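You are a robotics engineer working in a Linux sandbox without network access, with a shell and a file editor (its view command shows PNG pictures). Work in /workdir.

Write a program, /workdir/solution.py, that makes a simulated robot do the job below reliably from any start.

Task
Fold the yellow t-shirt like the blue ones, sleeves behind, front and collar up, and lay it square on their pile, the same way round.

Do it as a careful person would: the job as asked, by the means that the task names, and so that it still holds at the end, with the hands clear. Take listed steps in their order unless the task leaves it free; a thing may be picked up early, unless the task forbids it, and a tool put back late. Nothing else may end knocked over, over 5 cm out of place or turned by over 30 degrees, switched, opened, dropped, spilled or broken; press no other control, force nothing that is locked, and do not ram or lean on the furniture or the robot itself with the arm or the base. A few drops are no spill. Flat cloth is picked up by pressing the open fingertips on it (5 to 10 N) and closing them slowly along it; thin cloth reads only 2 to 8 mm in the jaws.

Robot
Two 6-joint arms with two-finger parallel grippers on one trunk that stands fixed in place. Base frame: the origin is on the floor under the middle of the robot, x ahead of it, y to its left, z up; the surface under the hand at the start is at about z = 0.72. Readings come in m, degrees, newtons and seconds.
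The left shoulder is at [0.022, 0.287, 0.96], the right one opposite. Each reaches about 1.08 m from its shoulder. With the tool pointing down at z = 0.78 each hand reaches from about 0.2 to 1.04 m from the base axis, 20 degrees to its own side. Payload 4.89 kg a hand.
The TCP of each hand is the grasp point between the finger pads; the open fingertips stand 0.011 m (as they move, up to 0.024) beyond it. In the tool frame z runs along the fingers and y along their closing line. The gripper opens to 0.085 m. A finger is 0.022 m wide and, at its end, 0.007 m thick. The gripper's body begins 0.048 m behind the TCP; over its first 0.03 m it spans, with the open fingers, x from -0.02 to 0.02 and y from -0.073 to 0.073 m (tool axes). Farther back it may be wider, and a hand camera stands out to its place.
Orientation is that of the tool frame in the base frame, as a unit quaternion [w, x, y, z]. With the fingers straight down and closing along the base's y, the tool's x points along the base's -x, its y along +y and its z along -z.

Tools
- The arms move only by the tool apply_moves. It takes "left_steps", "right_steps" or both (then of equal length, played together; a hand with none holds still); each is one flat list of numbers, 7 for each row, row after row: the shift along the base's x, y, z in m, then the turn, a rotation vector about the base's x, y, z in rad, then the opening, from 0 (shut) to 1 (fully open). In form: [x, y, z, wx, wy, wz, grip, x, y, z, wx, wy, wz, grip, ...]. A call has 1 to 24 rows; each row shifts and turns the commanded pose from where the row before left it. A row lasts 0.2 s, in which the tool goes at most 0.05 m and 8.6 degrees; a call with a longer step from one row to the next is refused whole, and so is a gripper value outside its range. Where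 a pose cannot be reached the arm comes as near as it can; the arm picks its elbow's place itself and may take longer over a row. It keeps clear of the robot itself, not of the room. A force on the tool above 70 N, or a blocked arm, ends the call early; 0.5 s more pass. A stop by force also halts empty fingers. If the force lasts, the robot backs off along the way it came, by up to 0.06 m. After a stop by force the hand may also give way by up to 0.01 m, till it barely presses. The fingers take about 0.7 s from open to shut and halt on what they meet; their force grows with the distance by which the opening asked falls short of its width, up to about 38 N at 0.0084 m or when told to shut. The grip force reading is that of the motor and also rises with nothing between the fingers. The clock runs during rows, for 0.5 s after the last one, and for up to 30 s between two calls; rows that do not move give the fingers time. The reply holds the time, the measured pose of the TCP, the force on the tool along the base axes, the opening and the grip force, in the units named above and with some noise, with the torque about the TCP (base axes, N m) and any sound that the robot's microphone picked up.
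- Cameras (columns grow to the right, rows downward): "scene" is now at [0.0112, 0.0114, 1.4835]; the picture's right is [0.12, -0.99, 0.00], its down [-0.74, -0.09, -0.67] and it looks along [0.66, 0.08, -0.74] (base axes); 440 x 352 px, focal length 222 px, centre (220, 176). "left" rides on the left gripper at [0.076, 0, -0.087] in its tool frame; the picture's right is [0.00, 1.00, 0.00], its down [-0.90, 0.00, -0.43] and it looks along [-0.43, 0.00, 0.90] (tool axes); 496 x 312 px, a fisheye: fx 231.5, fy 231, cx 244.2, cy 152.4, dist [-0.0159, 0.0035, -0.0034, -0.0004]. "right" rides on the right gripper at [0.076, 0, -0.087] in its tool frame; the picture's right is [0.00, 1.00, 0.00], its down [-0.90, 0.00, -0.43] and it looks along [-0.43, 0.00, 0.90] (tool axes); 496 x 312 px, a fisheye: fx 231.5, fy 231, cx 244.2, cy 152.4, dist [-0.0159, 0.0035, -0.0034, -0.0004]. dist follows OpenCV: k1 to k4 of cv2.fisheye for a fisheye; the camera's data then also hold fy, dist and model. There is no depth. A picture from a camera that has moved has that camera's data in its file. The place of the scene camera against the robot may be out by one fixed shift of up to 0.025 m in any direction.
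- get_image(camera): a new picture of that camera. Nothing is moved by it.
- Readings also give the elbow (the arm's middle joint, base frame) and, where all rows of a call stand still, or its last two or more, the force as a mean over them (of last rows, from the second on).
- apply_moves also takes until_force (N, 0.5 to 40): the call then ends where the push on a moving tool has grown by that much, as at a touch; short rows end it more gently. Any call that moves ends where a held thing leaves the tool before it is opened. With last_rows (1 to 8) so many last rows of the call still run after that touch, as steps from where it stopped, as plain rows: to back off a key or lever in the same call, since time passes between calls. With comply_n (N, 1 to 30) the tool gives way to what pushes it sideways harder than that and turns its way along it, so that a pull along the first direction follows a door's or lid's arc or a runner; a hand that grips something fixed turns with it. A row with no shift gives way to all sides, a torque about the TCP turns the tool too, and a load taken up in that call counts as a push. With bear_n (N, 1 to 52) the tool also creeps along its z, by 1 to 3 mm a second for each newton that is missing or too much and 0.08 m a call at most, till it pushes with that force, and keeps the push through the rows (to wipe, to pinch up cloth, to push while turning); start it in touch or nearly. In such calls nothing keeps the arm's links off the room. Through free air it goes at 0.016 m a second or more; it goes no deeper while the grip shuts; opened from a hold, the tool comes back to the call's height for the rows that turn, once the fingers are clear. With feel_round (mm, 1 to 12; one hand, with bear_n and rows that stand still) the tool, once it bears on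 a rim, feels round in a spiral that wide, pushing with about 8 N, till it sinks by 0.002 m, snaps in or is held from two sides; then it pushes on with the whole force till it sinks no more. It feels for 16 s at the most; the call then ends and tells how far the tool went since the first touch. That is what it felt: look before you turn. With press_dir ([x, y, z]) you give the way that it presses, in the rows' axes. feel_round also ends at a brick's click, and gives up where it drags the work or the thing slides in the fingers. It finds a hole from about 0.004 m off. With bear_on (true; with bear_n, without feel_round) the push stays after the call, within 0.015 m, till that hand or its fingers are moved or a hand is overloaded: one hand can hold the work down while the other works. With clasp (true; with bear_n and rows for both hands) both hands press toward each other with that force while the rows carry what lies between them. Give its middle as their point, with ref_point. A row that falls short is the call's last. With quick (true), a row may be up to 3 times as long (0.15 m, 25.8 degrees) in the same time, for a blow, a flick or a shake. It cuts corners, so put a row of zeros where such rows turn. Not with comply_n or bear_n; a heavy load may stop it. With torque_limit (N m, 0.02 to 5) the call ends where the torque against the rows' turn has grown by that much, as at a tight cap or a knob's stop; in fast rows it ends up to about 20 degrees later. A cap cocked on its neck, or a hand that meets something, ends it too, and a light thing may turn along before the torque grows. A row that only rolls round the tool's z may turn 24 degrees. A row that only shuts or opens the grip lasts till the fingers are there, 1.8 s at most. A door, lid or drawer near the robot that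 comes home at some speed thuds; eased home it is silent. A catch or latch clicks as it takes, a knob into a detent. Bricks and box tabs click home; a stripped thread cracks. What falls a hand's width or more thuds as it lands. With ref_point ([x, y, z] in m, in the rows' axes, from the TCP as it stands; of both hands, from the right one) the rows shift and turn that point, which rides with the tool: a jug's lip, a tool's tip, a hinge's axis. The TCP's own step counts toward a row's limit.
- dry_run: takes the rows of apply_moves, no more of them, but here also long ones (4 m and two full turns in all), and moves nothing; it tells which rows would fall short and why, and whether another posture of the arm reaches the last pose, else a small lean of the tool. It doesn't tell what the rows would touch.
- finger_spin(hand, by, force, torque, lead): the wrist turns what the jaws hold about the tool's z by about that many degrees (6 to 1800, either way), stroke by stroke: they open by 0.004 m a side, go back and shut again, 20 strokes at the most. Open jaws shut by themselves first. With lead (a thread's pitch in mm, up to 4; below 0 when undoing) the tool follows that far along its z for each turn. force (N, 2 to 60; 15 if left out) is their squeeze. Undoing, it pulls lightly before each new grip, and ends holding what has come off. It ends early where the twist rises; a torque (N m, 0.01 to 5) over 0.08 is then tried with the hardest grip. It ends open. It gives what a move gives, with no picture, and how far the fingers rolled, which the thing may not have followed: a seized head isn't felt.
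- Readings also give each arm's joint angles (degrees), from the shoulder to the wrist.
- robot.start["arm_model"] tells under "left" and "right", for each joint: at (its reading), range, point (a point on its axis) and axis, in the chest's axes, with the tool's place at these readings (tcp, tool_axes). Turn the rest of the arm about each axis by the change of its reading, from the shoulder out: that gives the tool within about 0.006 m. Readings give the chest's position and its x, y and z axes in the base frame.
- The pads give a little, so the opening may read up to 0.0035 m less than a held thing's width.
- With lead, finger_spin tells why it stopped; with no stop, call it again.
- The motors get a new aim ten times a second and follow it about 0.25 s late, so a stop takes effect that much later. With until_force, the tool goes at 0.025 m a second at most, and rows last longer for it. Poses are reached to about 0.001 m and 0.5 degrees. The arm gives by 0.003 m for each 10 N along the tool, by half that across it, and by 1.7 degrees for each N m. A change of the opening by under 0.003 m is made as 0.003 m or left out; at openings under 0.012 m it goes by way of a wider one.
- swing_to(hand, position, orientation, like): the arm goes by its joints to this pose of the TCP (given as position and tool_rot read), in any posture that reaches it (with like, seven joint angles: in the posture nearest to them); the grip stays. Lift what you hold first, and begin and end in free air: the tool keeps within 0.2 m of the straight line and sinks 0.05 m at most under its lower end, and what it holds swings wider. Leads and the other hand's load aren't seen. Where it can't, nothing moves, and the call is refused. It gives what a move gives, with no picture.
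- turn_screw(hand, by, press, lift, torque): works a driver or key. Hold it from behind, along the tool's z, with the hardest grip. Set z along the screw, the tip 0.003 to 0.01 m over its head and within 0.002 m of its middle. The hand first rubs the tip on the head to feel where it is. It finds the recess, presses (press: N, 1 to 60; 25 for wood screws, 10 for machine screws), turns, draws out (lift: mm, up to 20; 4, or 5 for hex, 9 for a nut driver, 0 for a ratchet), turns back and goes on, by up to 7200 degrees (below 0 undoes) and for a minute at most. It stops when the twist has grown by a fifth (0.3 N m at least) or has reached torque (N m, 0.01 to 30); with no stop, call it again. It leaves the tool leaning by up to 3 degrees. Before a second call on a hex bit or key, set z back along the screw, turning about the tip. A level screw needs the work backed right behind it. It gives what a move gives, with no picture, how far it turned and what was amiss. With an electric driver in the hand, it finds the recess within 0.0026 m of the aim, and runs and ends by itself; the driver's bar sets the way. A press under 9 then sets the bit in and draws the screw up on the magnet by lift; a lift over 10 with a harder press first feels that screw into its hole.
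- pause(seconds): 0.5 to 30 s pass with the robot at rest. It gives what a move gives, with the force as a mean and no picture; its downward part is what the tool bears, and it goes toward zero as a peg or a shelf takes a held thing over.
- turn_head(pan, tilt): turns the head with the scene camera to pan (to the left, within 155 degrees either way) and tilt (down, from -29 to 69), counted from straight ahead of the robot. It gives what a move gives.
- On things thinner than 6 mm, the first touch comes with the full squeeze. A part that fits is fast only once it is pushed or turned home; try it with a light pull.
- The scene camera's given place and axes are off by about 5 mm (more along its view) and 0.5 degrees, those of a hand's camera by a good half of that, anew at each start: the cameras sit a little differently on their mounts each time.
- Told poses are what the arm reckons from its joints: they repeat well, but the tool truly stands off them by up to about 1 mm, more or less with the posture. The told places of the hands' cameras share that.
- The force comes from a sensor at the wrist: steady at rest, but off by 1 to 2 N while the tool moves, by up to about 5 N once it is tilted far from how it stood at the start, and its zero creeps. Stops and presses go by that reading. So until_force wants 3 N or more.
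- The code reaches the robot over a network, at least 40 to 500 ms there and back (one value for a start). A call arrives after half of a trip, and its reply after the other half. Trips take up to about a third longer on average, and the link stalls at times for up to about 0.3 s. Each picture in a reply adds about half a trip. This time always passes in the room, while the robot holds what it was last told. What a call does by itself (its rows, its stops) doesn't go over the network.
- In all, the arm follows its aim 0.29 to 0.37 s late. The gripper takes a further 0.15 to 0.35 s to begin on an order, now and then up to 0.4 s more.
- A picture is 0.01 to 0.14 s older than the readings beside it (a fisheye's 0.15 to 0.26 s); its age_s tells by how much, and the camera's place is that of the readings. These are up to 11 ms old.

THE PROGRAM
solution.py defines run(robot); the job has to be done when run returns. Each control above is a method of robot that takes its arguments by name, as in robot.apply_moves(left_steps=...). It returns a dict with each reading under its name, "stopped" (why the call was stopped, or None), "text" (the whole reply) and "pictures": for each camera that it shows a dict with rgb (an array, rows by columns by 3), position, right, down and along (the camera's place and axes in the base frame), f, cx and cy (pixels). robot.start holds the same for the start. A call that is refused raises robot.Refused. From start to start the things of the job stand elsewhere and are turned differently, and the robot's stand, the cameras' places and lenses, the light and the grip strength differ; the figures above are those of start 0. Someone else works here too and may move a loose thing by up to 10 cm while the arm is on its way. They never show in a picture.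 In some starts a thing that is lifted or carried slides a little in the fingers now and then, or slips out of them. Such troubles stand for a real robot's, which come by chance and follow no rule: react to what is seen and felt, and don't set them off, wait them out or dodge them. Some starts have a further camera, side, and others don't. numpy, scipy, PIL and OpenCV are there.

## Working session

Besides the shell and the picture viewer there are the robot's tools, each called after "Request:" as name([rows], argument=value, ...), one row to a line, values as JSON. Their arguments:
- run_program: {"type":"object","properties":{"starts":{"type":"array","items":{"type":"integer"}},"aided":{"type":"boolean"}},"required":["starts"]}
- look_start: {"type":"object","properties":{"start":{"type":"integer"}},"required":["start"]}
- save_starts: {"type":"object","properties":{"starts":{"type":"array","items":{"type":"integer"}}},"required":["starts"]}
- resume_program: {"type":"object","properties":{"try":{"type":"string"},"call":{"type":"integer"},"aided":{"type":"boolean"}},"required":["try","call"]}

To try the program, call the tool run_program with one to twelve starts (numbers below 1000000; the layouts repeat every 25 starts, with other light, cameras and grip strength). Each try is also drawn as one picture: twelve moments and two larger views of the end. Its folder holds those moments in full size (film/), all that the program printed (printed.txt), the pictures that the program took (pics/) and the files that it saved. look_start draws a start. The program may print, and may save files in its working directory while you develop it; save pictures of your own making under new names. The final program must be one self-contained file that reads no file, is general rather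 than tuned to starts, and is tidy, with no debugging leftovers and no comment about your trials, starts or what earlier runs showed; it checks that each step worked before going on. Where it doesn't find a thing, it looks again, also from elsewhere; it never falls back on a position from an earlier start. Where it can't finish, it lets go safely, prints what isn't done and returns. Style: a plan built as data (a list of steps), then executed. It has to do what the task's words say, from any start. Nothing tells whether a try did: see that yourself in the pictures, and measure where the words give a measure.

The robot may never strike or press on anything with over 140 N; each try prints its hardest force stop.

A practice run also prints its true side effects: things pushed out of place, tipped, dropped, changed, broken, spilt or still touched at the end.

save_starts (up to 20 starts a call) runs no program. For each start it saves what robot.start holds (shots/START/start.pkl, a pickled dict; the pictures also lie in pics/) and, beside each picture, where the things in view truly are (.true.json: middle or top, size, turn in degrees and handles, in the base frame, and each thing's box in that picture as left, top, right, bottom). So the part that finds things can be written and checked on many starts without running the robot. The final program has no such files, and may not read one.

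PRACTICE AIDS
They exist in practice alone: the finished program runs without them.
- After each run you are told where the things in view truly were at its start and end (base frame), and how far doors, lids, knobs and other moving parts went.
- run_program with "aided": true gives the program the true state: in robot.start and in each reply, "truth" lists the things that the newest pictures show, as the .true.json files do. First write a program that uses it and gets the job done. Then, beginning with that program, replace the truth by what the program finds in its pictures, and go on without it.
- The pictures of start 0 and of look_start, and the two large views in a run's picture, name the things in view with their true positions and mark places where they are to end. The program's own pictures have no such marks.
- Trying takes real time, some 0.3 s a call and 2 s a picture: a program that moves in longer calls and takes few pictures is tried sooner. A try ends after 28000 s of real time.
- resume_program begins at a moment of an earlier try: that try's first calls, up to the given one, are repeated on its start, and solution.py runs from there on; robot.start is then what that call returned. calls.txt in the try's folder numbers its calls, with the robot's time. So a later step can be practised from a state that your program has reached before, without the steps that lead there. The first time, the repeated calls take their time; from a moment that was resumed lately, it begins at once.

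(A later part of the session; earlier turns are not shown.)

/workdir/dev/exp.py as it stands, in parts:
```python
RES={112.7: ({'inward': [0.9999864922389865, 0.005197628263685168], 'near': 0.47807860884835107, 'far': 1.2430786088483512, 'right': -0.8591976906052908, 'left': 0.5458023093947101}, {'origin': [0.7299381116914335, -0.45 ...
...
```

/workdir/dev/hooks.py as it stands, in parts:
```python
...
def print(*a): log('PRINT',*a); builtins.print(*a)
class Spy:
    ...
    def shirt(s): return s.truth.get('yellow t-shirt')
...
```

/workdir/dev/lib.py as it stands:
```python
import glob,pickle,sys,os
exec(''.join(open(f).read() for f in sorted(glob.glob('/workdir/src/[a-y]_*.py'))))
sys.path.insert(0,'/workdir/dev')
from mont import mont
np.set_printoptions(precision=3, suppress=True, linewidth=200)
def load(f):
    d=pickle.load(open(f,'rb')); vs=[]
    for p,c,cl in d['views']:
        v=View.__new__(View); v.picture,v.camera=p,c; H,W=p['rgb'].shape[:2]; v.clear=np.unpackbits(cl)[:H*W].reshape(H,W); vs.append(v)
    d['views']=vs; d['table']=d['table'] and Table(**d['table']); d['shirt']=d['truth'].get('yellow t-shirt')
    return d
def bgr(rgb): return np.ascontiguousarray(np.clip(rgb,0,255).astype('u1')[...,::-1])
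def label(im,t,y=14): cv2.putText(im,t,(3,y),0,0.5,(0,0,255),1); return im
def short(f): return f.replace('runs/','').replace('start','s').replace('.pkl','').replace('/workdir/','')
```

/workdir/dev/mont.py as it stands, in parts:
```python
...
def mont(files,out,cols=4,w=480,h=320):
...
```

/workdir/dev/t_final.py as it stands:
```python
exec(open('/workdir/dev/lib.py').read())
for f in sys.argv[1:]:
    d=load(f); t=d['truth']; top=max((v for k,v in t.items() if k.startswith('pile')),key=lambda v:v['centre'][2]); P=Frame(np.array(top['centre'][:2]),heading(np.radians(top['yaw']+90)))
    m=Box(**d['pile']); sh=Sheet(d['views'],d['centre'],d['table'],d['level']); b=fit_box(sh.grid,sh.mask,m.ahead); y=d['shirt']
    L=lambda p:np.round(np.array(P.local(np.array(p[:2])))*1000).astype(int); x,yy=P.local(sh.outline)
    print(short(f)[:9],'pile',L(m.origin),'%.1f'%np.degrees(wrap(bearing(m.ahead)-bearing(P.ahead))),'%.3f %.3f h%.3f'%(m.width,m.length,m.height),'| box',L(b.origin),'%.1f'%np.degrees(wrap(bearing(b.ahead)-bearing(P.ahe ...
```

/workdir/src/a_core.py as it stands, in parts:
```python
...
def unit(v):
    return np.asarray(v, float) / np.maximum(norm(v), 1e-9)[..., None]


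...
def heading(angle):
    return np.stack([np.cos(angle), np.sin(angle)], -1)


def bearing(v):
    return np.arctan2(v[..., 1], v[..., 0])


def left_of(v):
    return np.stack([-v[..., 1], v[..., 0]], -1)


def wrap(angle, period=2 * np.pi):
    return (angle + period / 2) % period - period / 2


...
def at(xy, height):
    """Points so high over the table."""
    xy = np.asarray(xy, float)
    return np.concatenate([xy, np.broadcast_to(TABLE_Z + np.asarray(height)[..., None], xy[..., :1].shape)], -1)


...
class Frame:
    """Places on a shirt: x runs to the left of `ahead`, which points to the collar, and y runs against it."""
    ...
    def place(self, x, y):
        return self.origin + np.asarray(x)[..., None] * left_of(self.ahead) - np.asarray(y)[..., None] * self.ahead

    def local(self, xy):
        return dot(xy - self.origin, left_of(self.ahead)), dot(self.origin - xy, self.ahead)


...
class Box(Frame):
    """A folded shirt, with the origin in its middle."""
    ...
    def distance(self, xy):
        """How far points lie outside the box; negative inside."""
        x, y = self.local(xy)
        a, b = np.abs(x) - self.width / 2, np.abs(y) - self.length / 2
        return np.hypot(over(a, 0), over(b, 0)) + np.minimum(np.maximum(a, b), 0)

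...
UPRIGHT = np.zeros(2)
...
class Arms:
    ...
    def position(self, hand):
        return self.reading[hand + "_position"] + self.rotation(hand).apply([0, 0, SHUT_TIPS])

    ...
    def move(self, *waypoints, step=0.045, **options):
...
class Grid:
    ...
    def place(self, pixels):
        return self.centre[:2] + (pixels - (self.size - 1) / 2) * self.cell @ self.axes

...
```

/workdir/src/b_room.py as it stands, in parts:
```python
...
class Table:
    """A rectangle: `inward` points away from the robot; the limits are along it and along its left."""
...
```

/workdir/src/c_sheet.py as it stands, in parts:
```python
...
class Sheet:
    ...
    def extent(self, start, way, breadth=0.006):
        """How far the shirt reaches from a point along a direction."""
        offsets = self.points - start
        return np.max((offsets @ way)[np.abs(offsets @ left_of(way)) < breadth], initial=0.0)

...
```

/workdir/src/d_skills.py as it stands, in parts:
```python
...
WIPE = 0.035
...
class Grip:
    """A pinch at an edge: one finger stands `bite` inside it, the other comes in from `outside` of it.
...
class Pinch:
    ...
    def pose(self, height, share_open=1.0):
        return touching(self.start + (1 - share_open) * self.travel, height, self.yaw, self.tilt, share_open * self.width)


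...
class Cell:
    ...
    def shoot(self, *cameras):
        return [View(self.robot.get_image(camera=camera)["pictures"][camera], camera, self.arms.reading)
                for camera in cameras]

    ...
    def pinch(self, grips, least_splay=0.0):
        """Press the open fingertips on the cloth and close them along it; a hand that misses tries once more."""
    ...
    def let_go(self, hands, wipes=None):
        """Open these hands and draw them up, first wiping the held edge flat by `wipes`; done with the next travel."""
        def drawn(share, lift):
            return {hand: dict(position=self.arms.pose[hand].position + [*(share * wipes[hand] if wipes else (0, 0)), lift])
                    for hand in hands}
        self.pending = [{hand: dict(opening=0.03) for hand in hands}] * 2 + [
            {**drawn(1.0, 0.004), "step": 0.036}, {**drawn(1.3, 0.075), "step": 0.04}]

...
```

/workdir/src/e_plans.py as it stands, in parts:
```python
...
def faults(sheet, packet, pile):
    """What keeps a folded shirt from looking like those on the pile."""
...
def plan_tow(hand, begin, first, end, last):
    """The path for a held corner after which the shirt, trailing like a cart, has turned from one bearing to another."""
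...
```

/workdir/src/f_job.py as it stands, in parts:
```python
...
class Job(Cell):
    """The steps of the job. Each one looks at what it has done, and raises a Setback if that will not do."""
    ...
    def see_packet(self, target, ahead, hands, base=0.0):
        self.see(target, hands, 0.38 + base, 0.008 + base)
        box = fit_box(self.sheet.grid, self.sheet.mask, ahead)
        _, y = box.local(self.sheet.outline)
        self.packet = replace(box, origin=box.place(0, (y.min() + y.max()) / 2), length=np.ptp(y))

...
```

```bash
cd /workdir && for r in 011 013 016 020 022; do echo "=== $r"; tail -45 runs/${r}_start9/solution.py | cut -c1-170 | grep -v '^\s*$' | tail -24; done 2>&1 | head -130
```

```text
=== 011
            x=side(sh,sg,0.145); xh=side(sh,sg,0.385); log('side',sg,x,xh)
            p=scoop(cell,h,P(sg*x,0.14),-sg*lf,0.028,b1); xi=x-0.028
            sh=see(cell,'sleeve',mid,[h],carry(cell,h,p,P(sg*(2*0.093-xi+0.008),0.14),0.6*(xi-0.093),0.015))
            xh=side(sh,sg,0.385); log('hem',xh)
            if xh<0.105: continue
            p=scoop(cell,h,P(sg*xh,0.385),-sg*lf,0.02,b2); xi=xh-0.02
            sh=see(cell,'side',mid,[h],carry(cell,h,p,P(sg*(2*0.085-xi+0.008),0.385),0.6*(xi-0.085),0.012))
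        d=sh.outline-o; yh=(-d@ah)[abs(d@lf)<0.01].max(); log('len',yh)
        p=scoop(cell,h,P(0,yh),ah,0.03,10); yi=yh-0.03
        sh=see(cell,'half',P(0,0.12),[h],carry(cell,h,p,P(0,2*0.225-yi+0.015),0.7*(yi-0.225),0.025))
        d=sh.outline-o; yf=(-d@ah)[abs(d@lf)<0.01].max(); log('fold',yf)
        p=scoop(cell,h,P(0,yf),ah,0.03,15,th=0.03)
        pl=cell.pile; end=pl.centre-(0.229/2-0.025)*pl.ahead; L=0.205
        yaw=a.pose[h].yaw+wrap(bearing(pl.ahead)-bearing(-ah)); log('yaw',a.pose[h].yaw,yaw,yaw_in_range(h,end,yaw))
        yaw=yaw_in_range(h,end,yaw)
        a.move({h:dict(position=at(P(0,yf-0.08),0.11),tilt=UPRIGHT)},{h:dict(position=at(P(0,0.03),0.26))},{h:dict(position=at(P(0,0.03),0.31))})
        a.move({h:dict(position=at(end+L*pl.ahead,0.31),yaw=yaw)},settle=3)
        save(cell,'hang',cell.shoot('scene',h),centre=end)
        a.move({h:dict(position=at(end+L*pl.ahead,0.042+0.024+L))},{h:dict(position=at(end+0.07*pl.ahead,0.042+0.024+0.1))},{h:dict(position=at(end,0.042+0.024+0.015))},s
        p=a.pose[h].position
        see(cell,'placed',pl.centre,[h],[{h:dict(opening=0.035)},{h:dict(position=p+[*(-0.01*pl.ahead),0.02])},{h:dict(position=p+[*(-0.01*pl.ahead),0.07])}])
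    except Exception:
        log(traceback.format_exc()); print(traceback.format_exc().splitlines()[-1])
    print('wall',round(time.time()-robot.t0))
=== 013
    h='right'; mid=P(0,0.25)
    a.move({'left':cell.parked('left',mid)},step=FREE_STEP)
    sh=see(cell,'flat',mid,[h])
    def side(sh,sg,y):
        d=sh.outline-o; m=abs(-d@ah-y)<0.004; return (sg*(d[m]@lf)).max()
    def top(sh,x):
        d=sh.outline-o; m=abs(d@lf-x)<0.004; return min(0.04,(-d[m]@ah).min())
    for sg in (-1,1):
        x=side(sh,sg,0.145)
        p=scoop(cell,{h:dict(edge=P(sg*x,0.14),across=-sg*lf,bite=0.026,beta=4)})[h]; xi=sg*(p-o)@lf; yi=-(p-o)@ah
        sh=see(cell,'sleeve',mid,[h],carry(cell,{h:(p,P(sg*(2*0.087-xi+0.006),yi+0.008))},0.55*(xi-0.09),0.012,lean=22))
        xh=side(sh,sg,0.385); log('hem',xh,[round(side(sh,sg,y),3) for y in (0.05,0.1,0.15,0.2,0.3)])
        if xh<0.098: continue
        p=scoop(cell,{h:dict(edge=P(sg*xh,0.385),across=-sg*lf,bite=0.02,beta=2)})[h]; xi=xh-0.02
        sh=see(cell,'side',mid,[h],carry(cell,{h:(p,P(sg*(2*0.085-xi+0.006),0.385))},0.5*(xi-0.085),0.010,lean=22))
        log([round(side(sh,sg,y),3) for y in (0.05,0.1,0.15,0.2,0.3,0.385)])
    G={}
    for hand,sg in (('left',1),('right',-1)):
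        G[hand]=dict(edge=P(sg*0.072,top(sh,sg*0.072)),across=-ah,bite=0.035,beta=3,side=-sg*lf*0.22,yaw=yaw_in_range(hand,o,bearing(-lf)))
    a.move({'right':dict(position=at(P(-0.15,0.05),0.2),yaw=G['right']['yaw'],tilt=G['right']['side'])},step=FREE_STEP)
    p=scoop(cell,G,th=0.025)
    M={k:(v,v-2*(0.222+(v-o)@ah)*ah+0.015*ah) for k,v in p.items()}
    first=carry(cell,M,0.06,0.015,flat=0.5,lean=22)
    see(cell,'packet',P(0,0.33),[h],first+[{'left':cell.parked('left',mid)}],height=0.36)
=== 016
    for i in range(len(s)-1): th[:,i+1]=th[:,i]+np.sin(way[:,i]-th[:,i])*ds[:,i]/Lh
    steer=np.abs(wrap(way-th[:,:-1])); r=norm(g-BASE[h][:2])
    cost=ds.sum(1)*0.3+(steer**4*ds).sum(1)*4+40*wrap(th[:,-1]-t1)**2+20*np.maximum(r.max(1)-0.9,0)+20*np.maximum(0.4-r.min(1),0)+10*np.maximum(0.12-cell.table.margin(g-0
    k=cost.argmin(); L=np.r_[0,np.cumsum(ds[k])]; u=np.linspace(0,L[-1],int(L[-1]/0.03)+2)
    log('[plan',cost[k],np.degrees(steer[k].max()),np.degrees(wrap(th[k,-1]-t1)))
    return np.stack([np.interp(u,L,g[k,:,i]) for i in (0,1)],-1),np.interp(u,L,th[k]),L[-1]
def tow(cell,h,g0,t0,g1,t1,Lh=0.21,high=0.025,lean=0.3):
    a=cell.arms; pl=cell.pile
    g,th,tot=plan_tow(cell,h,g0,t0,g1,t1,Lh)
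    log('[tow',tot,g[::4].round(2).tolist(),np.degrees(th[::4]).round())
    z=0.022+(pl.height+high-0.022)*np.maximum.accumulate(np.clip((0.12-pl.distance(g))/0.08,0,1)); z[-1]=pl.height+0.012
    y0=a.pose[h].yaw
    a.move(*[{h:dict(position=at(g[i],z[i])-0.024*finger_axis(-lean*min(1,i/4)*heading(th[i])),yaw=y0+th[i]-th[0],tilt=-lean*min(1,i/4)*heading(th[i]))} for i in range(1,
    log('carried',a.reading[h+'_opening'])
def body(cell,a,robot):
    N=np.array([0.828,-0.247]); ah=unit(N-np.array([0.469,-0.415])); o=N+0.012*ah+0.004*-left_of(ah); lf=left_of(ah)
    P=lambda x,y:o+x*lf-y*ah
    h='right'; pl=cell.pile
    corner=P(-0.11,0.052); d=unit(corner-P(-0.012,0.17))
    g=scoop(cell,{h:dict(edge=corner,across=-d,bite=0.04,beta=6,yaw=yaw_in_range(h,corner,bearing(d)+np.pi/2))},th=0.03)[h]
    d1=unit(-0.229*pl.ahead-0.189*left_of(pl.ahead)); g1=pl.centre-0.1145*pl.ahead-0.0945*left_of(pl.ahead)-0.035*d1
    tow(cell,h,g,bearing(d),g1,bearing(d1))
    p=a.pose[h].position
    see(cell,'placed',pl.centre,[h],[{h:dict(opening=0.03)},{h:dict(position=p+[*(0.03*d1),0.006])},{h:dict(position=p+[*(0.04*d1),0.06])}],height=0.40)
=== 020
    log('[tow',tot,g[::4].round(2).tolist(),np.degrees(th[::4]).round())
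    z=0.022+(pl.height+high-0.022)*np.maximum.accumulate(np.clip((0.12-pl.distance(g))/0.08,0,1)); z[-1]=pl.height+0.012
    y0=a.pose[h].yaw
    a.move(*[{h:dict(position=at(g[i],z[i])-0.024*finger_axis(-lean*min(1,i/4)*heading(th[i])),yaw=y0+th[i]-th[0],tilt=-lean*min(1,i/4)*heading(th[i]))} for i in range(1,
    log('carried',a.reading[h+'_opening'])
def body(cell,a,robot):
    N=np.array([0.828,-0.247]); ah=unit(N-np.array([0.469,-0.415])); o=N+0.012*ah+0.004*-left_of(ah); lf=left_of(ah)
    P=lambda x,y:o+x*lf-y*ah
    h='right'; pl=cell.pile
    if MODE=='mid':
        e=P(-0.012,0.04); d=ah; bite=0.045; d1=-left_of(pl.ahead); g1=pl.centre+(0.12-0.035)*d1; Lh=0.16
    else:
        e=P(-0.11,0.052); d=unit(e-P(-0.012,0.17)); bite=0.045; d1=unit(-0.229*pl.ahead-0.189*left_of(pl.ahead)); g1=pl.centre+(0.148-0.04)*d1; Lh=0.21
    g0=scoop(cell,{h:dict(edge=e,across=-d,bite=bite,beta=7,yaw=yaw_in_range(h,e,bearing(d)+np.pi/2))},th=0.03)[h]
    g,th,tot=plan_tow(cell,h,g0,bearing(d),g1,bearing(d1),Lh)
    s=np.linspace(tot,0,len(g)); up=np.maximum.accumulate(np.clip((0.16-pl.distance(g))/0.13,0,1))
    z=0.022+(pl.height+np.minimum(H0,0.012+1.7*s)-0.022)*up
    y0=a.pose[h].yaw; lean=0.2
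    W=[{h:dict(position=at(g[i],z[i])-0.024*finger_axis(-lean*min(1,i/4)*heading(th[i])),yaw=y0+th[i]-th[0],tilt=-lean*min(1,i/4)*heading(th[i]))} for i in range(1,len(g)
    a.move(*W[:-11])
    for part in (W[-11:-7],W[-7:-3],W[-3:]):
        a.move(*part); cell.shoot('scene'); log('[blue',a.position(h),[(v['centre'][:2],v['yaw']) for k,v in robot.truth.items() if 'pile' in k])
    see(cell,'placed',pl.centre,[h],release(cell,{h:d1}),height=0.40)
MODE='corner';H0=0.11
=== 022
    a=cell.arms; pl=cell.pile
    g,th,tot=plan_tow(cell,h,g0,t0,g1,t1,Lh)
    log('[tow',tot,g[::4].round(2).tolist(),np.degrees(th[::4]).round())
    z=0.022+(pl.height+high-0.022)*np.maximum.accumulate(np.clip((0.12-pl.distance(g))/0.08,0,1)); z[-1]=pl.height+0.012
    y0=a.pose[h].yaw
    a.move(*[{h:dict(position=at(g[i],z[i])-0.024*finger_axis(-lean*min(1,i/4)*heading(th[i])),yaw=y0+th[i]-th[0],tilt=-lean*min(1,i/4)*heading(th[i]))} for i in range(1,
    log('carried',a.reading[h+'_opening'])
def rect(sh,guess):
    (cx,cy),(w,l),an=cv2.minAreaRect((sh.points*1000).astype('f4')); d=heading(bearing(guess)+wrap(np.radians(an)-bearing(guess),np.pi/2))
    a,b=sh.points@d,sh.points@left_of(d); a0,a1=np.percentile(a,[2,98]); b0,b1=np.percentile(b,[2,98])
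    c=d*(a0+a1)/2+left_of(d)*(b0+b1)/2; log('[rect',c,round(np.degrees(bearing(d)),1),round((b1-b0)/.96,3),round((a1-a0)/.96,3),round(sh.area,4)); return c,d,(b1-b0)/.96,
def slide(cell,h,c,d,c1,turn,force,w=0.08,base=0.042):
    a=cell.arms; y0=yaw_in_range(h,(c+c1)/2,bearing(d)+np.pi/2+turn/2,np.pi)-turn/2
    a.move({h:dict(position=at(c,0.1+base),yaw=y0,tilt=UPRIGHT,opening=w)},{h:dict(position=at(c,0.05+base))},step=FREE_STEP)
    a.move({h:dict(position=at(c,0.008+base))},step=0.02,until_force=force); z=a.position(h)[2]; log('[touch',z-TABLE_Z-tip_standoff(w))
    a.move({h:dict(position=np.array([*c1,z]),yaw=y0+turn)},step=0.025)
    return [{h:dict(position=np.array([*c1,z+0.08]))}]
def body(cell,a,robot):
    h='right'; pl=cell.pile
    def blue(): log('[blue',[(v['centre'],v['yaw']) for k,v in robot.truth.items() if 'pile' in k])
    c,d,w,l=rect(see(cell,'p0',pl.centre,[h],height=0.38),pl.ahead); blue()
    for sh,t in (((0.0,0.02),-15),((0,-0.02),-45),((0,0),60)):
        c1=c+sh; t=np.radians(t)
        c,d,w,l=rect(see(cell,'p1',c1,[h],slide(cell,h,c,d,c1,t,3.0),height=0.38),heading(bearing(d)+t)); blue()
```

```bash
cd /workdir && python dev/res.py draw_onto_pile check_stack runs/028_start22/v09_line_up.pkl; tail -32 runs/028_start22/log.txt | cut -c1-220; tail -12 runs/028_start22/calls.txt | cut -c1-120; cat dev/mk.sh
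```

```text
028_start22 call 79 t 196.3
< find M([0.803 0.038],8,s0.59 colla0.88 back 0.50 front0.38 shoul0.84 shoul0.82 front0.74 front0.74)
< faults []
  73 184.2 line_up/check_pile/look/travel/travel l[0.54  0.42  1.085] F[0.  0.2 0.6] o85.1 r[ 0.86  -0.458  1.004] F[-0.2  0.3 -0.1] o85.1 
  74 pic right
PILE B([ 0.843 -0.456],12.0,0.188x0.228,h0.033) [('pile0.75', [0.842, -0.456, 0.751], 12.0), ('pile0.73', [0.841, -0.447, 0.73], 10.0)]
< plan_approach [B([ 1.09  -0.626],17.0,0.183x0.223,h0.000) 0.809]
< plan_approach [B([ 0.993 -0.19 ],12.0,0.183x0.223,h0.000) 0.454]
> [74 184s] slide right [0.634 0.01 ] [[[ 0.83 -0.16] 0.095] [[ 0.935 -0.205] 0.095]] 
  75 188.1 line_up/slide/travel/travel l[0.539 0.458 1.085] F[-1.  -0.1  0.3] o85.1 r[0.634 0.011 0.761] F[0.1 0.2 0.3] o75.2 
  76 190.1 line_up/slide r[0.634 0.011 0.745] F[-0.4  0.   2. ] o75.2 stopped in row 2 (right hand): the force on the tool changed by as much as was asked; the 
  77 194.1 line_up/slide r[ 0.935 -0.205  0.744] F[-1.4  0.9  1.8] o75.2 
  78 196.3 see_packet/see/look/travel/travel l[0.536 0.478 1.085] F[-0.5 -0.3  0.6] o85.1 r[ 0.896 -0.214  1.03 ] F[-0.4 -0.3 -0.1] o85.1 
  79 pic right
SAVE 9 line_up call 79 {'top_z': 0.76, 'own_corners': [[1.057, -0.128, 0.722], [1.064, -0.217, 0.722], [0.993, -0.147, 0.732], [1.017, -0.233, 0.73]], 'lies_open': 0.27, 'neck': [1.084, -0.156, 0.722]}
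  area 0.037 hidden 0
  PACKET B([ 0.986 -0.187],15.1,0.182x0.219,h0.000)
> [79 196s] draw_onto_pile 
> [79 196s] pinch {right:Grip(edge=[ 0.909 -0.296] inward=[0.576 0.818] bite=0.045 rake=0.120 top=0.030 outside=0.012 turn=-0.054 force=4.500)} 
  80 199.4 tow/pinch/squeeze/travel/travel l[0.54  0.42  1.085] F[-0.6  0.2  0.6] o85.1 r[ 0.918 -0.284  0.774] F[ 0.  -0.2  0.3] o57.3 
  81 202.1 draw_onto_pile/tow/pinch/squeeze r[ 0.918 -0.284  0.744] F[-0.6 -0.7  2.1] o57.3 stopped in row 2 (right hand): the force on the tool changed by as much as was asked; the 
  82 204.7 draw_onto_pile/tow/pinch/squeeze r[ 0.934 -0.263  0.749] F[-2.1 -3.5 12.8] o7.1 
  83 209.1 draw_onto_pile/tow r[ 0.782 -0.533  0.791] F[4.4 0.2 9.3] o7.1 
> [83 209s] check_stack 
  84 212.2 see_packet/see/look/travel/travel l[0.54  0.42  1.085] F[0.  0.  0.5] o85.1 r[ 0.855 -0.457  1.031] F[-0.1  0.4  0.4] o85.1 
  85 pic right
SAVE 10 check_stack call 85 {'top_z': 0.796, 'own_corners': [[0.935, -0.376, 0.763], [0.939, -0.482, 0.77], [0.862, -0.419, 0.78], [0.885, -0.497, 0.77]], 'lies_open': 0.28, 'neck': [0.946, -0.454, 0.767]}
  area 0.041 hidden 0
  PACKET B([ 0.845 -0.464],11.9,0.196x0.225,h0.000)
< find M([ 0.958 -0.454],10,s0.68 colla0.82 back 0.76 front0.76 shoul0.82 shoul0.87 front0.30 front0.60)
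< faults []
PRINT The yellow shirt lies folded on the pile.
END 85 212.2
74 184.6 s get_image
75 188.1 s apply_moves
76 190.1 s apply_moves
77 194.1 s apply_moves
78 196.3 s apply_moves
79 196.7 s get_image
80 199.4 s apply_moves
81 202.1 s apply_moves
82 204.7 s apply_moves
83 209.1 s apply_moves
84 212.2 s apply_moves
85 212.6 s get_image
#!/bin/bash
cd /workdir; cat src/[a-z]_*.py dev/hooks.py "$@" > solution.py; python3 -m py_compile solution.py
```

```bash
cd /workdir && cat > dev/tow.py <<'E'
def experiment(robot):
    t,p,c,state=RES[min(RES,key=lambda k:abs(k-robot.start['t']))]; A=lambda v:{k:np.array(x) if isinstance(x,list) else x for k,x in v.items()}
    job=Job(robot); job.table=Table(**A(t)); job.pile=pile=Box(**A(p)); hand=job.hand=state['hand']; side=job.lead_side=state['lead_side']
    pk=Box(**A(state['packet'])); job.see_packet(pk.origin,pk.ahead,[hand]); packet=job.packet; aim=job.aim
    P=dict(lift=0.09,bite=0.045,tilt=-0.2,rake=0.12,along=0.0,slew=0.14,cross=0,trace=0,end=0.0,slope=1.7,ds=0.025); P.update(V); builtins.print(V)
    goal=Frame(pile.place(side*aim.aside,aim.along),pile.ahead)
    corner=packet.place(side*(packet.width/2-P['along']),packet.length/2)
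    diagonal=unit(corner-packet.origin); turn=wrap(bearing(goal.ahead)-bearing(packet.ahead))
    edge=packet.origin+job.sheet.extent(packet.origin,diagonal,0.012)*diagonal
    def state(tag):
        y=robot.shirt(); nk=np.array(y['neck']); h1,h2=np.array(y['own_corners'][:2]); f=Frame(nk[:2],pile.ahead)
        builtins.print(tag,'hem rel neck',*[np.round(np.array(f.local(h[:2]))*[side*1e3,1e3]) for h in (h1,h2)],'grip',np.round(np.array(f.local(job.arms.position(hand)[:2]))*[side*1e3,1e3]),'z',np.round((np.array([nk[2],h1[2],h2[2]])-.72)*1e3))
    state('start')
    if P['cross']:
        way=left_of(diagonal)*P['cross']; mid=edge-P['bite']*diagonal
        job.pinch({hand:Grip(mid-0.03*way,way,0.05,rake=0.0,top=0.03,outside=0.02,turn=turn)})
    else: job.pinch({hand:Grip(edge,-diagonal,P['bite'],rake=P['rake'],top=0.03,turn=turn)})
    held=job.arms.pose[hand]; first=bearing(diagonal)+side*P['slew']
    stations,path,courses=plan_tow(hand,held.position[:2],first,goal.place(*packet.local(held.position[:2])),first+turn)
    rise=np.minimum(stations/0.1,1); left=stations[-1]-stations
    levels=0.02+rise*(pile.height+np.minimum(P['lift'],P['slope']*left-0.004+P['end']))
    W=[{hand:dict(position=at(path[i],levels[i]),yaw=held.yaw+courses[i]-first,tilt=held.tilt+rise[i]*(P['tilt']*heading(courses[i])-held.tilt))} for i in range(1,len(path))]
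    if P['trace']:
        job.shoot('scene',hand); state('pinch')
        for k in range(0,len(W),3):
            job.arms.move(*W[k:k+3]); job.shoot('scene',hand); state('s%d'%k)
    else: job.arms.move(*W)
    job.let_go([hand],{hand:WIPE*heading(courses[-1])})
    job.see_packet(pile.origin,pile.ahead,[hand],pile.height); state('end'); b=job.packet; X,Y=b.local(job.sheet.outline)
    builtins.print('box',np.round(np.array(pile.local(b.origin))*[side*1e3,1e3]),'%.1f'%np.degrees(wrap(bearing(b.ahead)-bearing(pile.ahead))),'w %.3f ext %.3f len %.3f out %.3f'%(b.width,np.ptp(X),np.ptp(Y),b.distance(job.sheet.outline).max()),faults(job.sheet,b,pile))
E
cat > dev/v.sh <<'E'
#!/bin/bash
cd /workdir; echo "V=dict($2)" > /tmp/v.py; dev/mk.sh dev/exp.py /tmp/v.py dev/$1.py
E
chmod +x dev/v.sh; dev/v.sh tow "trace=1"
```

```text
(no output)
```

Request:
resume_program(try="028_start22", call=79, aided=true)

```text
start 22: the program ran to its end; ended at 229 s after 26 calls; force stops 0; side effects: none; picture: runs/029_start22/film.png
truly, at the start (base frame, m): yellow t-shirt middle [0.714, -0.09, 0.745], its own corners (two of the hem, then the upper outer ends) [[0.649, -0.072, 0.722], [0.705, -0.114, 0.747], [0.715, -0.007, 0.721], [0.671, -0.158, 0.721]], the middle of its top edge [0.802, -0.041, 0.721], 21% lying open; folded blue t-shirt middle [0.842, -0.456, 0.751], turned -78.0 degrees; folded blue t-shirt middle [0.841, -0.447, 0.73], turned -80.0 degrees
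truly, at the end (base frame, m): yellow t-shirt middle [0.837, -0.465, 0.774], its own corners (two of the hem, then the upper outer ends) [[0.937, -0.381, 0.763], [0.937, -0.495, 0.776], [0.866, -0.422, 0.777], [0.886, -0.503, 0.77]], the middle of its top edge [0.948, -0.454, 0.765], 27% lying open; folded blue t-shirt middle [0.842, -0.456, 0.751], turned -78.0 degrees; folded blue t-shirt middle [0.841, -0.447, 0.73], turned -80.0 degrees
{'trace': 1}
start hem rel neck [-33.  21.] [55. 32.] grip [-42. 135.] z [2. 2. 2.]
pinch hem rel neck [-34.  18.] [56. 30.] grip [ 71. 163.] z [2. 2. 2.]
s0 hem rel neck [-25.  30.] [64. 12.] grip [ 77. 115.] z [2. 2. 3.]
s3 hem rel neck [-27.  28.] [63. 21.] grip [ 68. 100.] z [2. 2. 3.]
s6 hem rel neck [-46.  12.] [53. 19.] grip [ 74. 109.] z [2. 2. 9.]
s9 hem rel neck [-51.  15.] [50. 20.] grip [ 66. 147.] z [40. 42. 50.]
s12 hem rel neck [-64.   2.] [44. 22.] grip [ 52. 183.] z [45. 43. 51.]
end hem rel neck [-74.  -4.] [38. 19.] grip [-17.  94.] z [45. 43. 56.]
box [14. -2.] -1.5 w 0.189 ext 0.210 len 0.230 out 0.020 ['something sticks out']
t 229 calls 26
```

```bash
cd /workdir && ls runs | tail -3 && ls runs/029_start22/pics | head -40; cat dev/mont.py
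```

```text
028_start7
028_start9
029_start22
104_right.json
104_right.png
107_right.json
107_right.png
109_right.json
109_right.png
114_scene.json
114_scene.png
115_right.json
115_right.png
117_scene.json
117_scene.png
118_right.json
118_right.png
120_scene.json
120_scene.png
121_right.json
121_right.png
123_scene.json
123_scene.png
124_right.json
124_right.png
126_scene.json
126_scene.png
127_right.json
127_right.png
129_scene.json
129_scene.png
130_right.json
130_right.png
132_right.json
132_right.png
import sys,cv2,numpy as np,glob,os
def mont(files,out,cols=4,w=480,h=320):
    ims=[]
    for f in files:
        i=cv2.imread(f) if isinstance(f,str) else f
        s=min(w/i.shape[1],h/i.shape[0]); i=cv2.resize(i,None,fx=s,fy=s,interpolation=cv2.INTER_AREA if s<1 else cv2.INTER_CUBIC)
        t=np.zeros((h,w,3),'u1'); t[:min(h,i.shape[0]),:min(w,i.shape[1])]=i[:h,:w]
        if isinstance(f,str): cv2.putText(t,f.replace('runs/','').replace('/pics','').replace('.png','').replace('start','s'),(3,14),0,0.45,(0,0,255),1)
        ims.append(t)
    while len(ims)%cols: ims.append(np.zeros((h,w,3),'u1'))
    cv2.imwrite(out,np.vstack([np.hstack(ims[r:r+cols]) for r in range(0,len(ims),cols)]))
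if __name__=='__main__':
    mont(sys.argv[4:],'/workdir/pics/a.png',int(sys.argv[1]),int(sys.argv[2]),int(sys.argv[3]))
```

```bash
cd /workdir && rm -f pics/a.png; python - <<'E'
import sys; sys.path.insert(0,'dev')
from mont import mont
import cv2
p='runs/029_start22/pics/'
ims=[cv2.imread(p+f'{n}_right.png') for n in (115,118,121,124,127,130)]
ims+=[cv2.imread(p+f'{n}_scene.png')[90:250,220:440] for n in (120,123,126)]
mont(ims,'pics/a.png',3,496,312)
E
```

```text
(no output)
```

View /workdir/pics/a.png

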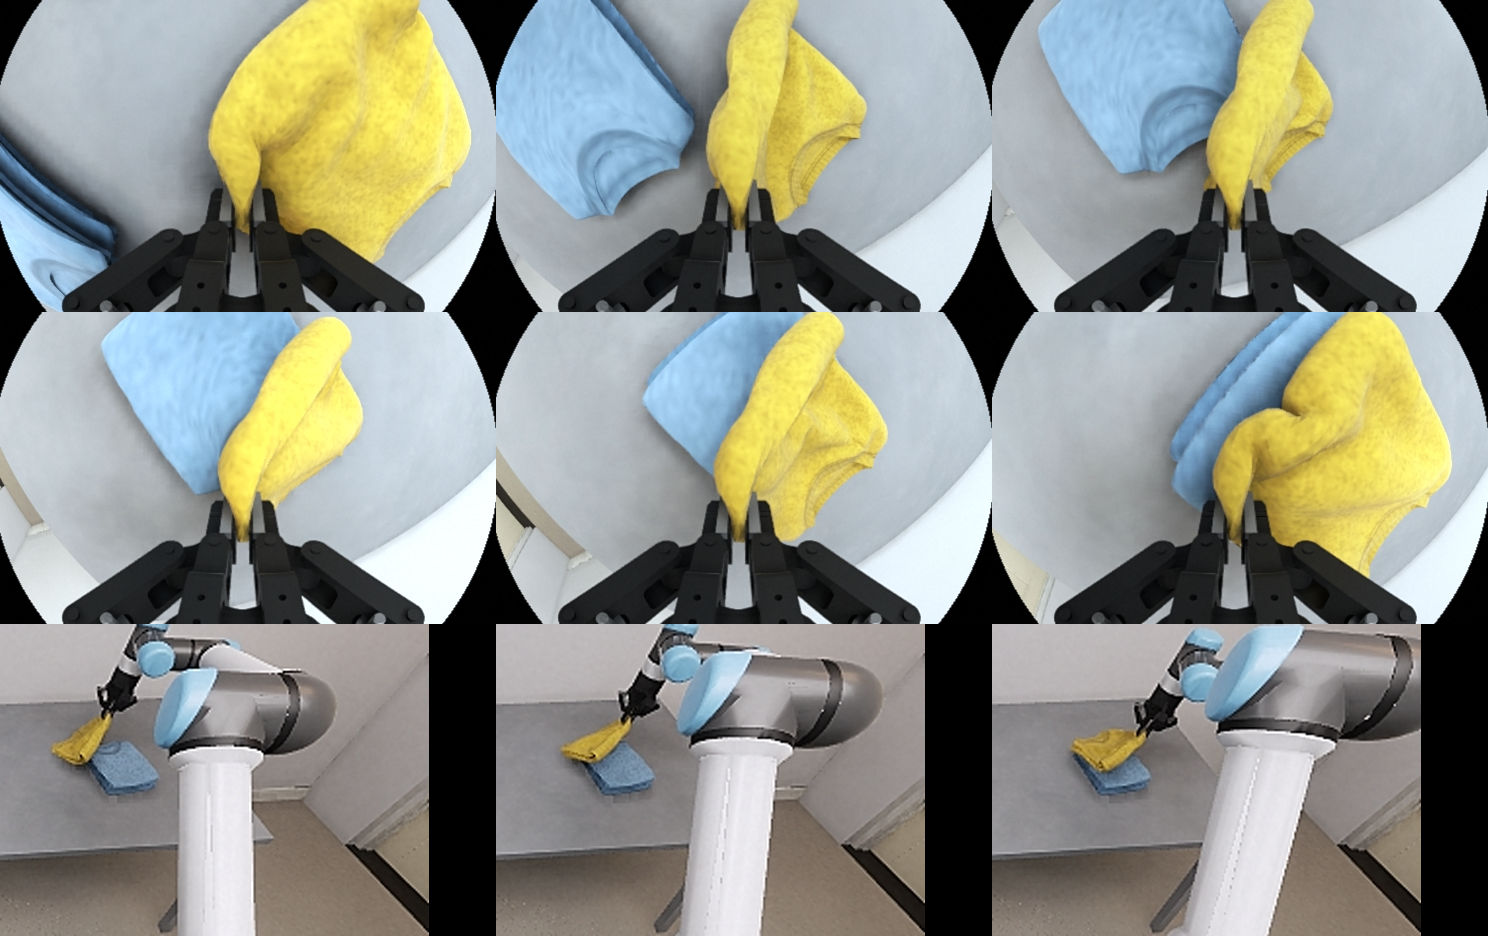

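```bash
cd /workdir && cat > dev/hang.py <<'E'
def experiment(robot):
    t,p,c,state=RES[min(RES,key=lambda k:abs(k-robot.start['t']))]; A=lambda v:{k:np.array(x) if isinstance(x,list) else x for k,x in v.items()}
    job=Job(robot); job.table=Table(**A(t)); job.pile=pile=Box(**A(p)); hand=job.hand=state['hand']; side=state['lead_side']
    pk=Box(**A(state['packet'])); job.see_packet(pk.origin,pk.ahead,[hand]); packet=job.packet
    P=dict(bite=0.035,rake=0.1,trace=1,wipe=WIPE); P.update(V); builtins.print(V)
    turn=wrap(bearing(pile.ahead)-bearing(packet.ahead))
    edge=packet.origin-job.sheet.extent(packet.origin,-packet.ahead)*packet.ahead
    def state(tag):
        y=robot.shirt(); nk=np.array(y['neck']); h1,h2=np.array(y['own_corners'][:2]); f=Frame(nk[:2],pile.ahead)
        builtins.print(tag,'hem rel neck',*[np.round(np.array(f.local(h[:2]))*[side*1e3,1e3]) for h in (h1,h2)],'grip',np.round(np.array(f.local(job.arms.position(hand)[:2]))*[side*1e3,1e3]),'z',np.round((np.array([nk[2],h1[2],h2[2]])-.72)*1e3))
    def peek(tag):
        if P['trace']: job.shoot('scene',hand); state(tag)
    state('start')
    job.pinch({hand:Grip(edge,packet.ahead,P['bite'],rake=P['rake'],top=0.03,turn=turn)})
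    held=job.arms.pose[hand]; x,y=packet.local(held.position[:2]); hang=packet.length/2+y; base=pile.height+0.005
    top=hang+base+0.04
    job.arms.move({hand:dict(position=at(packet.place(x,y-0.07),0.85*top),tilt=UPRIGHT)},
                  {hand:dict(position=at(packet.place(x,y-0.1),top))},
                  {hand:dict(position=at(pile.place(x,y-1.12*hang),top),yaw=held.yaw+turn)})
    peek('hang')
    way=-pile.ahead; end=pile.place(x,y)
    W=[{hand:dict(position=at(end-hang*way,base+hang),tilt=UPRIGHT)},{hand:dict(position=at(end-0.04*way,base+0.05),tilt=-0.3*way)},{hand:dict(position=at(end,base+0.022),tilt=-0.35*way),'step':0.025}]
    job.arms.move(*W,step=0.031); peek('down')
    job.let_go([hand],{hand:P['wipe']*way})
    job.see_packet(pile.origin,pile.ahead,[hand],pile.height); state('end'); b=job.packet; X,Y=b.local(job.sheet.outline)
    builtins.print('box',np.round(np.array(pile.local(b.origin))*[side*1e3,1e3]),'%.1f'%np.degrees(wrap(bearing(b.ahead)-bearing(pile.ahead))),'w %.3f ext %.3f len %.3f out %.3f'%(b.width,np.ptp(X),np.ptp(Y),b.distance(job.sheet.outline).max()),faults(job.sheet,b,pile))
E
dev/v.sh hang "trace=1"
```

```text
(no output)
```

Request:
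resume_program(try="028_start22", call=79, aided=true)

```text
start 22: the program ran to its end; ended at 224 s after 15 calls; force stops 0; side effects: none; picture: runs/030_start22/film.png
truly, at the start (base frame, m): yellow t-shirt middle [0.714, -0.09, 0.745], its own corners (two of the hem, then the upper outer ends) [[0.649, -0.072, 0.722], [0.705, -0.114, 0.747], [0.715, -0.007, 0.721], [0.671, -0.158, 0.721]], the middle of its top edge [0.802, -0.041, 0.721], 21% lying open; folded blue t-shirt middle [0.842, -0.456, 0.751], turned -78.0 degrees; folded blue t-shirt middle [0.841, -0.447, 0.73], turned -80.0 degrees
truly, at the end (base frame, m): yellow t-shirt middle [0.838, -0.453, 0.777], its own corners (two of the hem, then the upper outer ends) [[0.932, -0.417, 0.763], [0.919, -0.454, 0.77], [0.866, -0.408, 0.784], [0.877, -0.492, 0.774]], the middle of its top edge [0.952, -0.431, 0.762], 27% lying open; folded blue t-shirt middle [0.842, -0.456, 0.751], turned -78.0 degrees; folded blue t-shirt middle [0.841, -0.447, 0.73], turned -80.0 degrees
{'trace': 1}
start hem rel neck [-33.  21.] [55. 32.] grip [-39. 134.] z [2. 2. 2.]
hang hem rel neck [-14.  21.] [ 9. 23.] grip [-8. 20.] z [68. 73. 88.]
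down hem rel neck [-18.  18.] [14. 38.] grip [  1. 185.] z [42. 44. 50.]
end hem rel neck [-18.  17.] [16. 37.] grip [  4. 102.] z [42. 43. 50.]
box [  0. -11.] 0.1 w 0.186 ext 0.189 len 0.227 out 0.003 []
t 224 calls 15
```

```bash
cd /workdir; rm -f pics/a.png; ls runs/030_start22/ runs/030_start22/pics | tr '\n' ' '; python - <<'E'
import sys,glob; sys.path.insert(0,'dev')
from mont import mont
import cv2
p='runs/030_start22/pics/'
r=sorted(glob.glob(p+'*right.png'))[-3:]; s=sorted(glob.glob(p+'*scene.png'))[-2:]
ims=[cv2.imread(f) for f in r]+[cv2.imread(f)[60:250,200:440] for f in s]+[cv2.imread(sorted(glob.glob('runs/030_start22/film/*'))[-1])]
mont(ims,'pics/a.png',3,496,330)
E
```

```text
runs/030_start22/: calls.txt film film.png log.txt pics printed.txt solution.py v01_experiment.pkl v02_experiment.pkl  runs/030_start22/pics: 105_right.json 105_right.png 107_right.json 107_right.png 109_right.json 109_right.png 115_scene.json 115_scene.png 116_right.json 116_right.png 118_scene.json 118_scene.png 119_right.json 119_right.png 121_right.json 121_right.png 
```

View /workdir/pics/a.png

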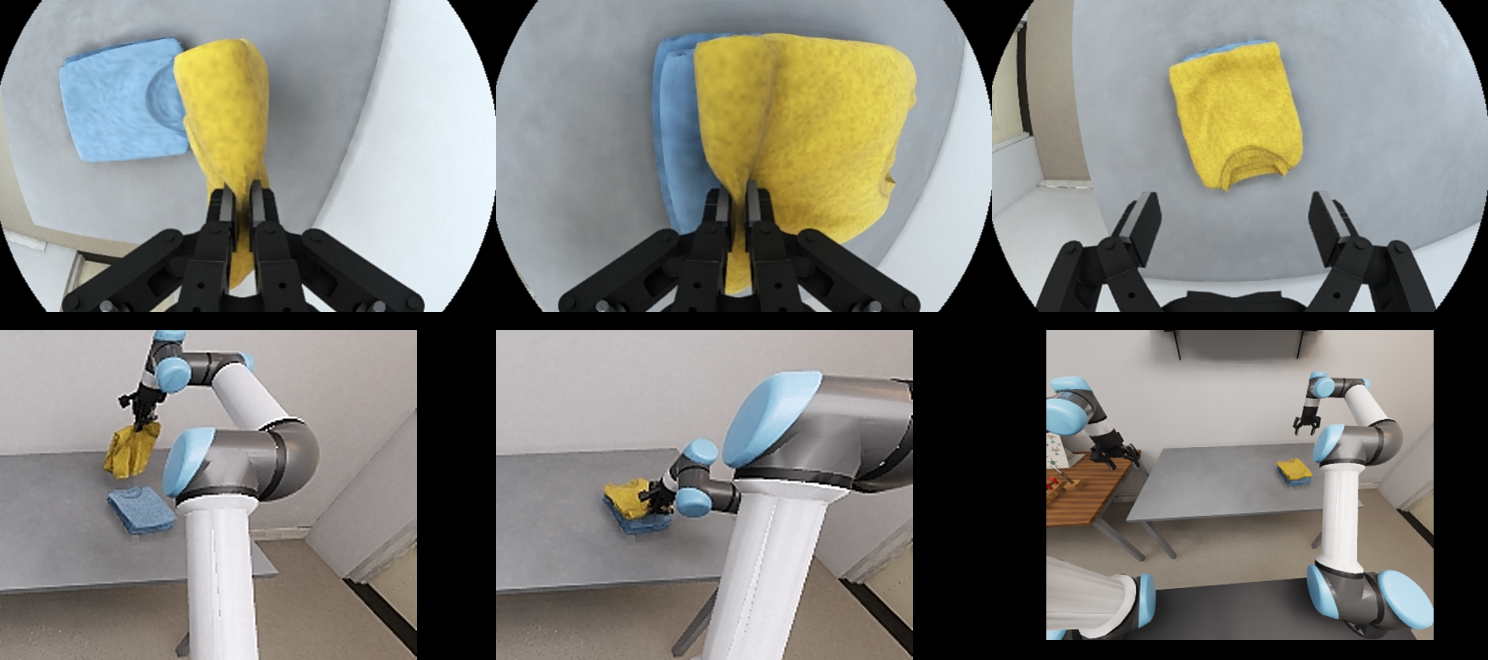

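```bash
cd /workdir && ls -l --time-style=full-iso runs/029_start22 runs/030_start22 | awk '{print $6,$7,$9}'; cat runs/030_start22/log.txt | cut -c1-200; python dev/t_final.py runs/030_start22/v02*; cat dev/t_layouts.py | head -20; python - <<'E'
import pickle
L=pickle.load(open('/workdir/dev/layouts.pkl','rb')); T=pickle.load(open('/workdir/dev/tables.pkl','rb'))
print(type(L),type(T)); k=list(L)[0] if isinstance(L,dict) else 0; print(L[k]); print(T[k])
E
```

```text
  
  
1970-01-01 00:00:00.000000000 calls.txt
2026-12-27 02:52:32.943639351 film
1970-01-01 00:00:00.000000000 film.png
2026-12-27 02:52:00.192983567 log.txt
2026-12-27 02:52:00.010204353 pics
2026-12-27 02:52:00.192983567 printed.txt
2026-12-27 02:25:58.517114996 solution.py
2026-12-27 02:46:43.183507055 v01_experiment.pkl
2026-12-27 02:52:00.131640825 v02_experiment.pkl
  
  
  
1970-01-01 00:00:00.000000000 calls.txt
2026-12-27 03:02:50.587611613 film
1970-01-01 00:00:00.000000000 film.png
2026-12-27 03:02:21.429859787 log.txt
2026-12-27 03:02:21.248474441 pics
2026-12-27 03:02:21.429859787 printed.txt
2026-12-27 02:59:54.319619529 solution.py
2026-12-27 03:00:05.629923944 v01_experiment.pkl
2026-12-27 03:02:21.359162415 v02_experiment.pkl
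  1 199.1 see_packet/see/look/travel/travel l[0.536 0.484 1.085] F[ 0.1 -0.2  0. ] o85.1 r[0.708 0.029 1.003] F[-0.7  0.2  0.2] o85.1 
  2 pic right
  3 202.2 see_packet/see/look/travel/travel l[0.528 0.525 1.085] F[-0.6  0.   0.5] o85.1 r[ 0.938 -0.148  1.039] F[ 0.2 -0.1 -0.6] o85.1 
  4 pic right
SAVE 1 experiment call 4 {'top_z': 0.76, 'own_corners': [[1.057, -0.128, 0.722], [1.064, -0.217, 0.722], [0.993, -0.147, 0.732], [1.017, -0.233, 0.73]], 'lies_open': 0.27, 'neck': [1.084, -0.156, 0.72
  area 0.038 hidden 0
  PACKET B([ 0.988 -0.188],15.1,0.185x0.220,h0.000)
> [4 202s] pinch {right:Grip(edge=[ 0.883 -0.217] inward=[0.966 0.26 ] bite=0.035 rake=0.100 top=0.030 outside=0.012 turn=-0.053 force=4.500)} 
  5 205.8 experiment/pinch/squeeze/travel/travel l[0.54  0.441 1.085] F[-0.4 -0.5  0.7] o85.1 r[ 0.892 -0.214  0.775] F[-0.4 -0.1 -0.1] o47.6 
  6 208.4 experiment/pinch/squeeze r[ 0.892 -0.214  0.745] F[ 0.1 -0.3  1.6] o47.6 stopped in row 2 (right hand): the force on the tool changed by as much as was asked; the 
  7 210.6 experiment/pinch/squeeze r[ 0.914 -0.209  0.748] F[-2.9 -1.2  9.2] o7.1 
  8 214.5 _run_module_as_main/_run_code/experiment r[ 0.967 -0.43   1.001] F[ 0.2 -0.2 -1.1] o6.4 
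  9 pic scene
  10 pic right
  11 218.9 _run_module_as_main/_run_code/experiment r[ 0.763 -0.472  0.804] F[ 0.8  0.  -0.1] o6.4 
  12 pic scene
  13 pic right
  14 223.6 see_packet/see/look/travel/travel l[0.54  0.42  1.085] F[-0.6  0.2  0.4] o85.1 r[ 0.857 -0.457  1.035] F[0.1 0.2 0.2] o85.1 
  15 pic right
SAVE 2 experiment call 15 {'top_z': 0.8, 'own_corners': [[0.932, -0.417, 0.763], [0.919, -0.454, 0.77], [0.866, -0.408, 0.784], [0.877, -0.492, 0.774]], 'lies_open': 0.27, 'neck': [0.952, -0.431, 0.76
  area 0.039 hidden 0
  PACKET B([ 0.855 -0.454],12.2,0.186x0.227,h0.000)
< find M([ 0.966 -0.43 ],14,s0.58 colla0.85 back 0.40 front0.44 shoul0.84 shoul0.80 front0.81 front0.76)
< faults []
END 15 223.6
030_s22/v pile [-1 -1] 0.0 0.188 0.228 h0.033 | box [-1 -8] 0.2 0.186 0.216 ext x [-94.  95.] y [-126.  100.] | true mid [4 3] neck [   2 -113] hem (np.int64(19), np.int64(-96), 1) (np.int64(-14), np.int64(-76), 8) top 38
exec(open('/workdir/dev/lib.py').read())
import json
L={}
for n in range(25):
    st=pickle.load(open(f'shots/{n}/start.pkl','rb'))
    th={}
    for f in glob.glob(f'shots/{n}/pics/*.true.json'):
        for t in json.load(open(f))['things']: th[t['name']+str(round(t['centre'][2],2) if 'blue' in t['name'] else '')]=t
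    views=[View(st['pictures'][c],c,st) for c in ('scene','left','right')]
    heap=find_yellow(views); tb=find_table(views,heap)
    b=[t for k,t in th.items() if 'blue' in k]; b=max(b,key=lambda t:t['centre'][2]) if b else None
    others=[k for k in th if 'blue' not in k and 'yellow' not in k]
    if b is None: print(n,'no pile',heap); continue
    c=np.array(b['centre'][:2]); an=np.radians(b['yaw']+90); ah=heading(an); h='right' if norm(c-BASE['right'][:2])<norm(c-BASE['left'][:2])+0.15 else 'left'
    out=[]
    for sg in (1,-1):
        d=unit(0.229*ah+sg*0.189*left_of(ah)); s=c+0.29*d
        out.append([round(min(norm(s-BASE[k][:2]) for k in HANDS),2),round(min(norm(s-0.105*d-BASE[k][:2]) for k in HANDS),2)])
    L[n]=dict(heap=heap,table=tb and vars(tb),pile=c,ahead=ah)
    print(n,'heap',heap.round(2),'tab',tb and (round(np.degrees(bearing(tb.inward))),round(tb.near,2),round(tb.far,2),round(tb.right,2),round(tb.left,2)),'pile',c,round(np.degrees(wrap(an))),'farleft',out[0],'farright',out[1],'other',round(max(norm(c-BASE[k][:2]) for k in HANDS),2),others)
<class 'dict'> <class 'dict'>
{'heap': array([ 0.6757554 , -0.03844604]), 'table': {'inward': array([0.99993688, 0.01123544]), 'near': np.float64(0.48028078411485553), 'far': np.float64(1.2552807841148557), 'right': np.float64(-0.7610360254105997), 'left': np.float64(0.6489639745894014)}, 'pile': array([ 0.777, -0.357]), 'ahead': array([ 0.93358043, -0.35836795])}
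{'table': {'inward': array([0.99993688, 0.01123544]), 'near': np.float64(0.48028078411485553), 'far': np.float64(1.2552807841148557), 'right': np.float64(-0.7610360254105997), 'left': np.float64(0.6489639745894014)}, 'heap': array([ 0.6757554 , -0.03844604]), 'pile': array([ 0.76370847, -0.34439322])}
```

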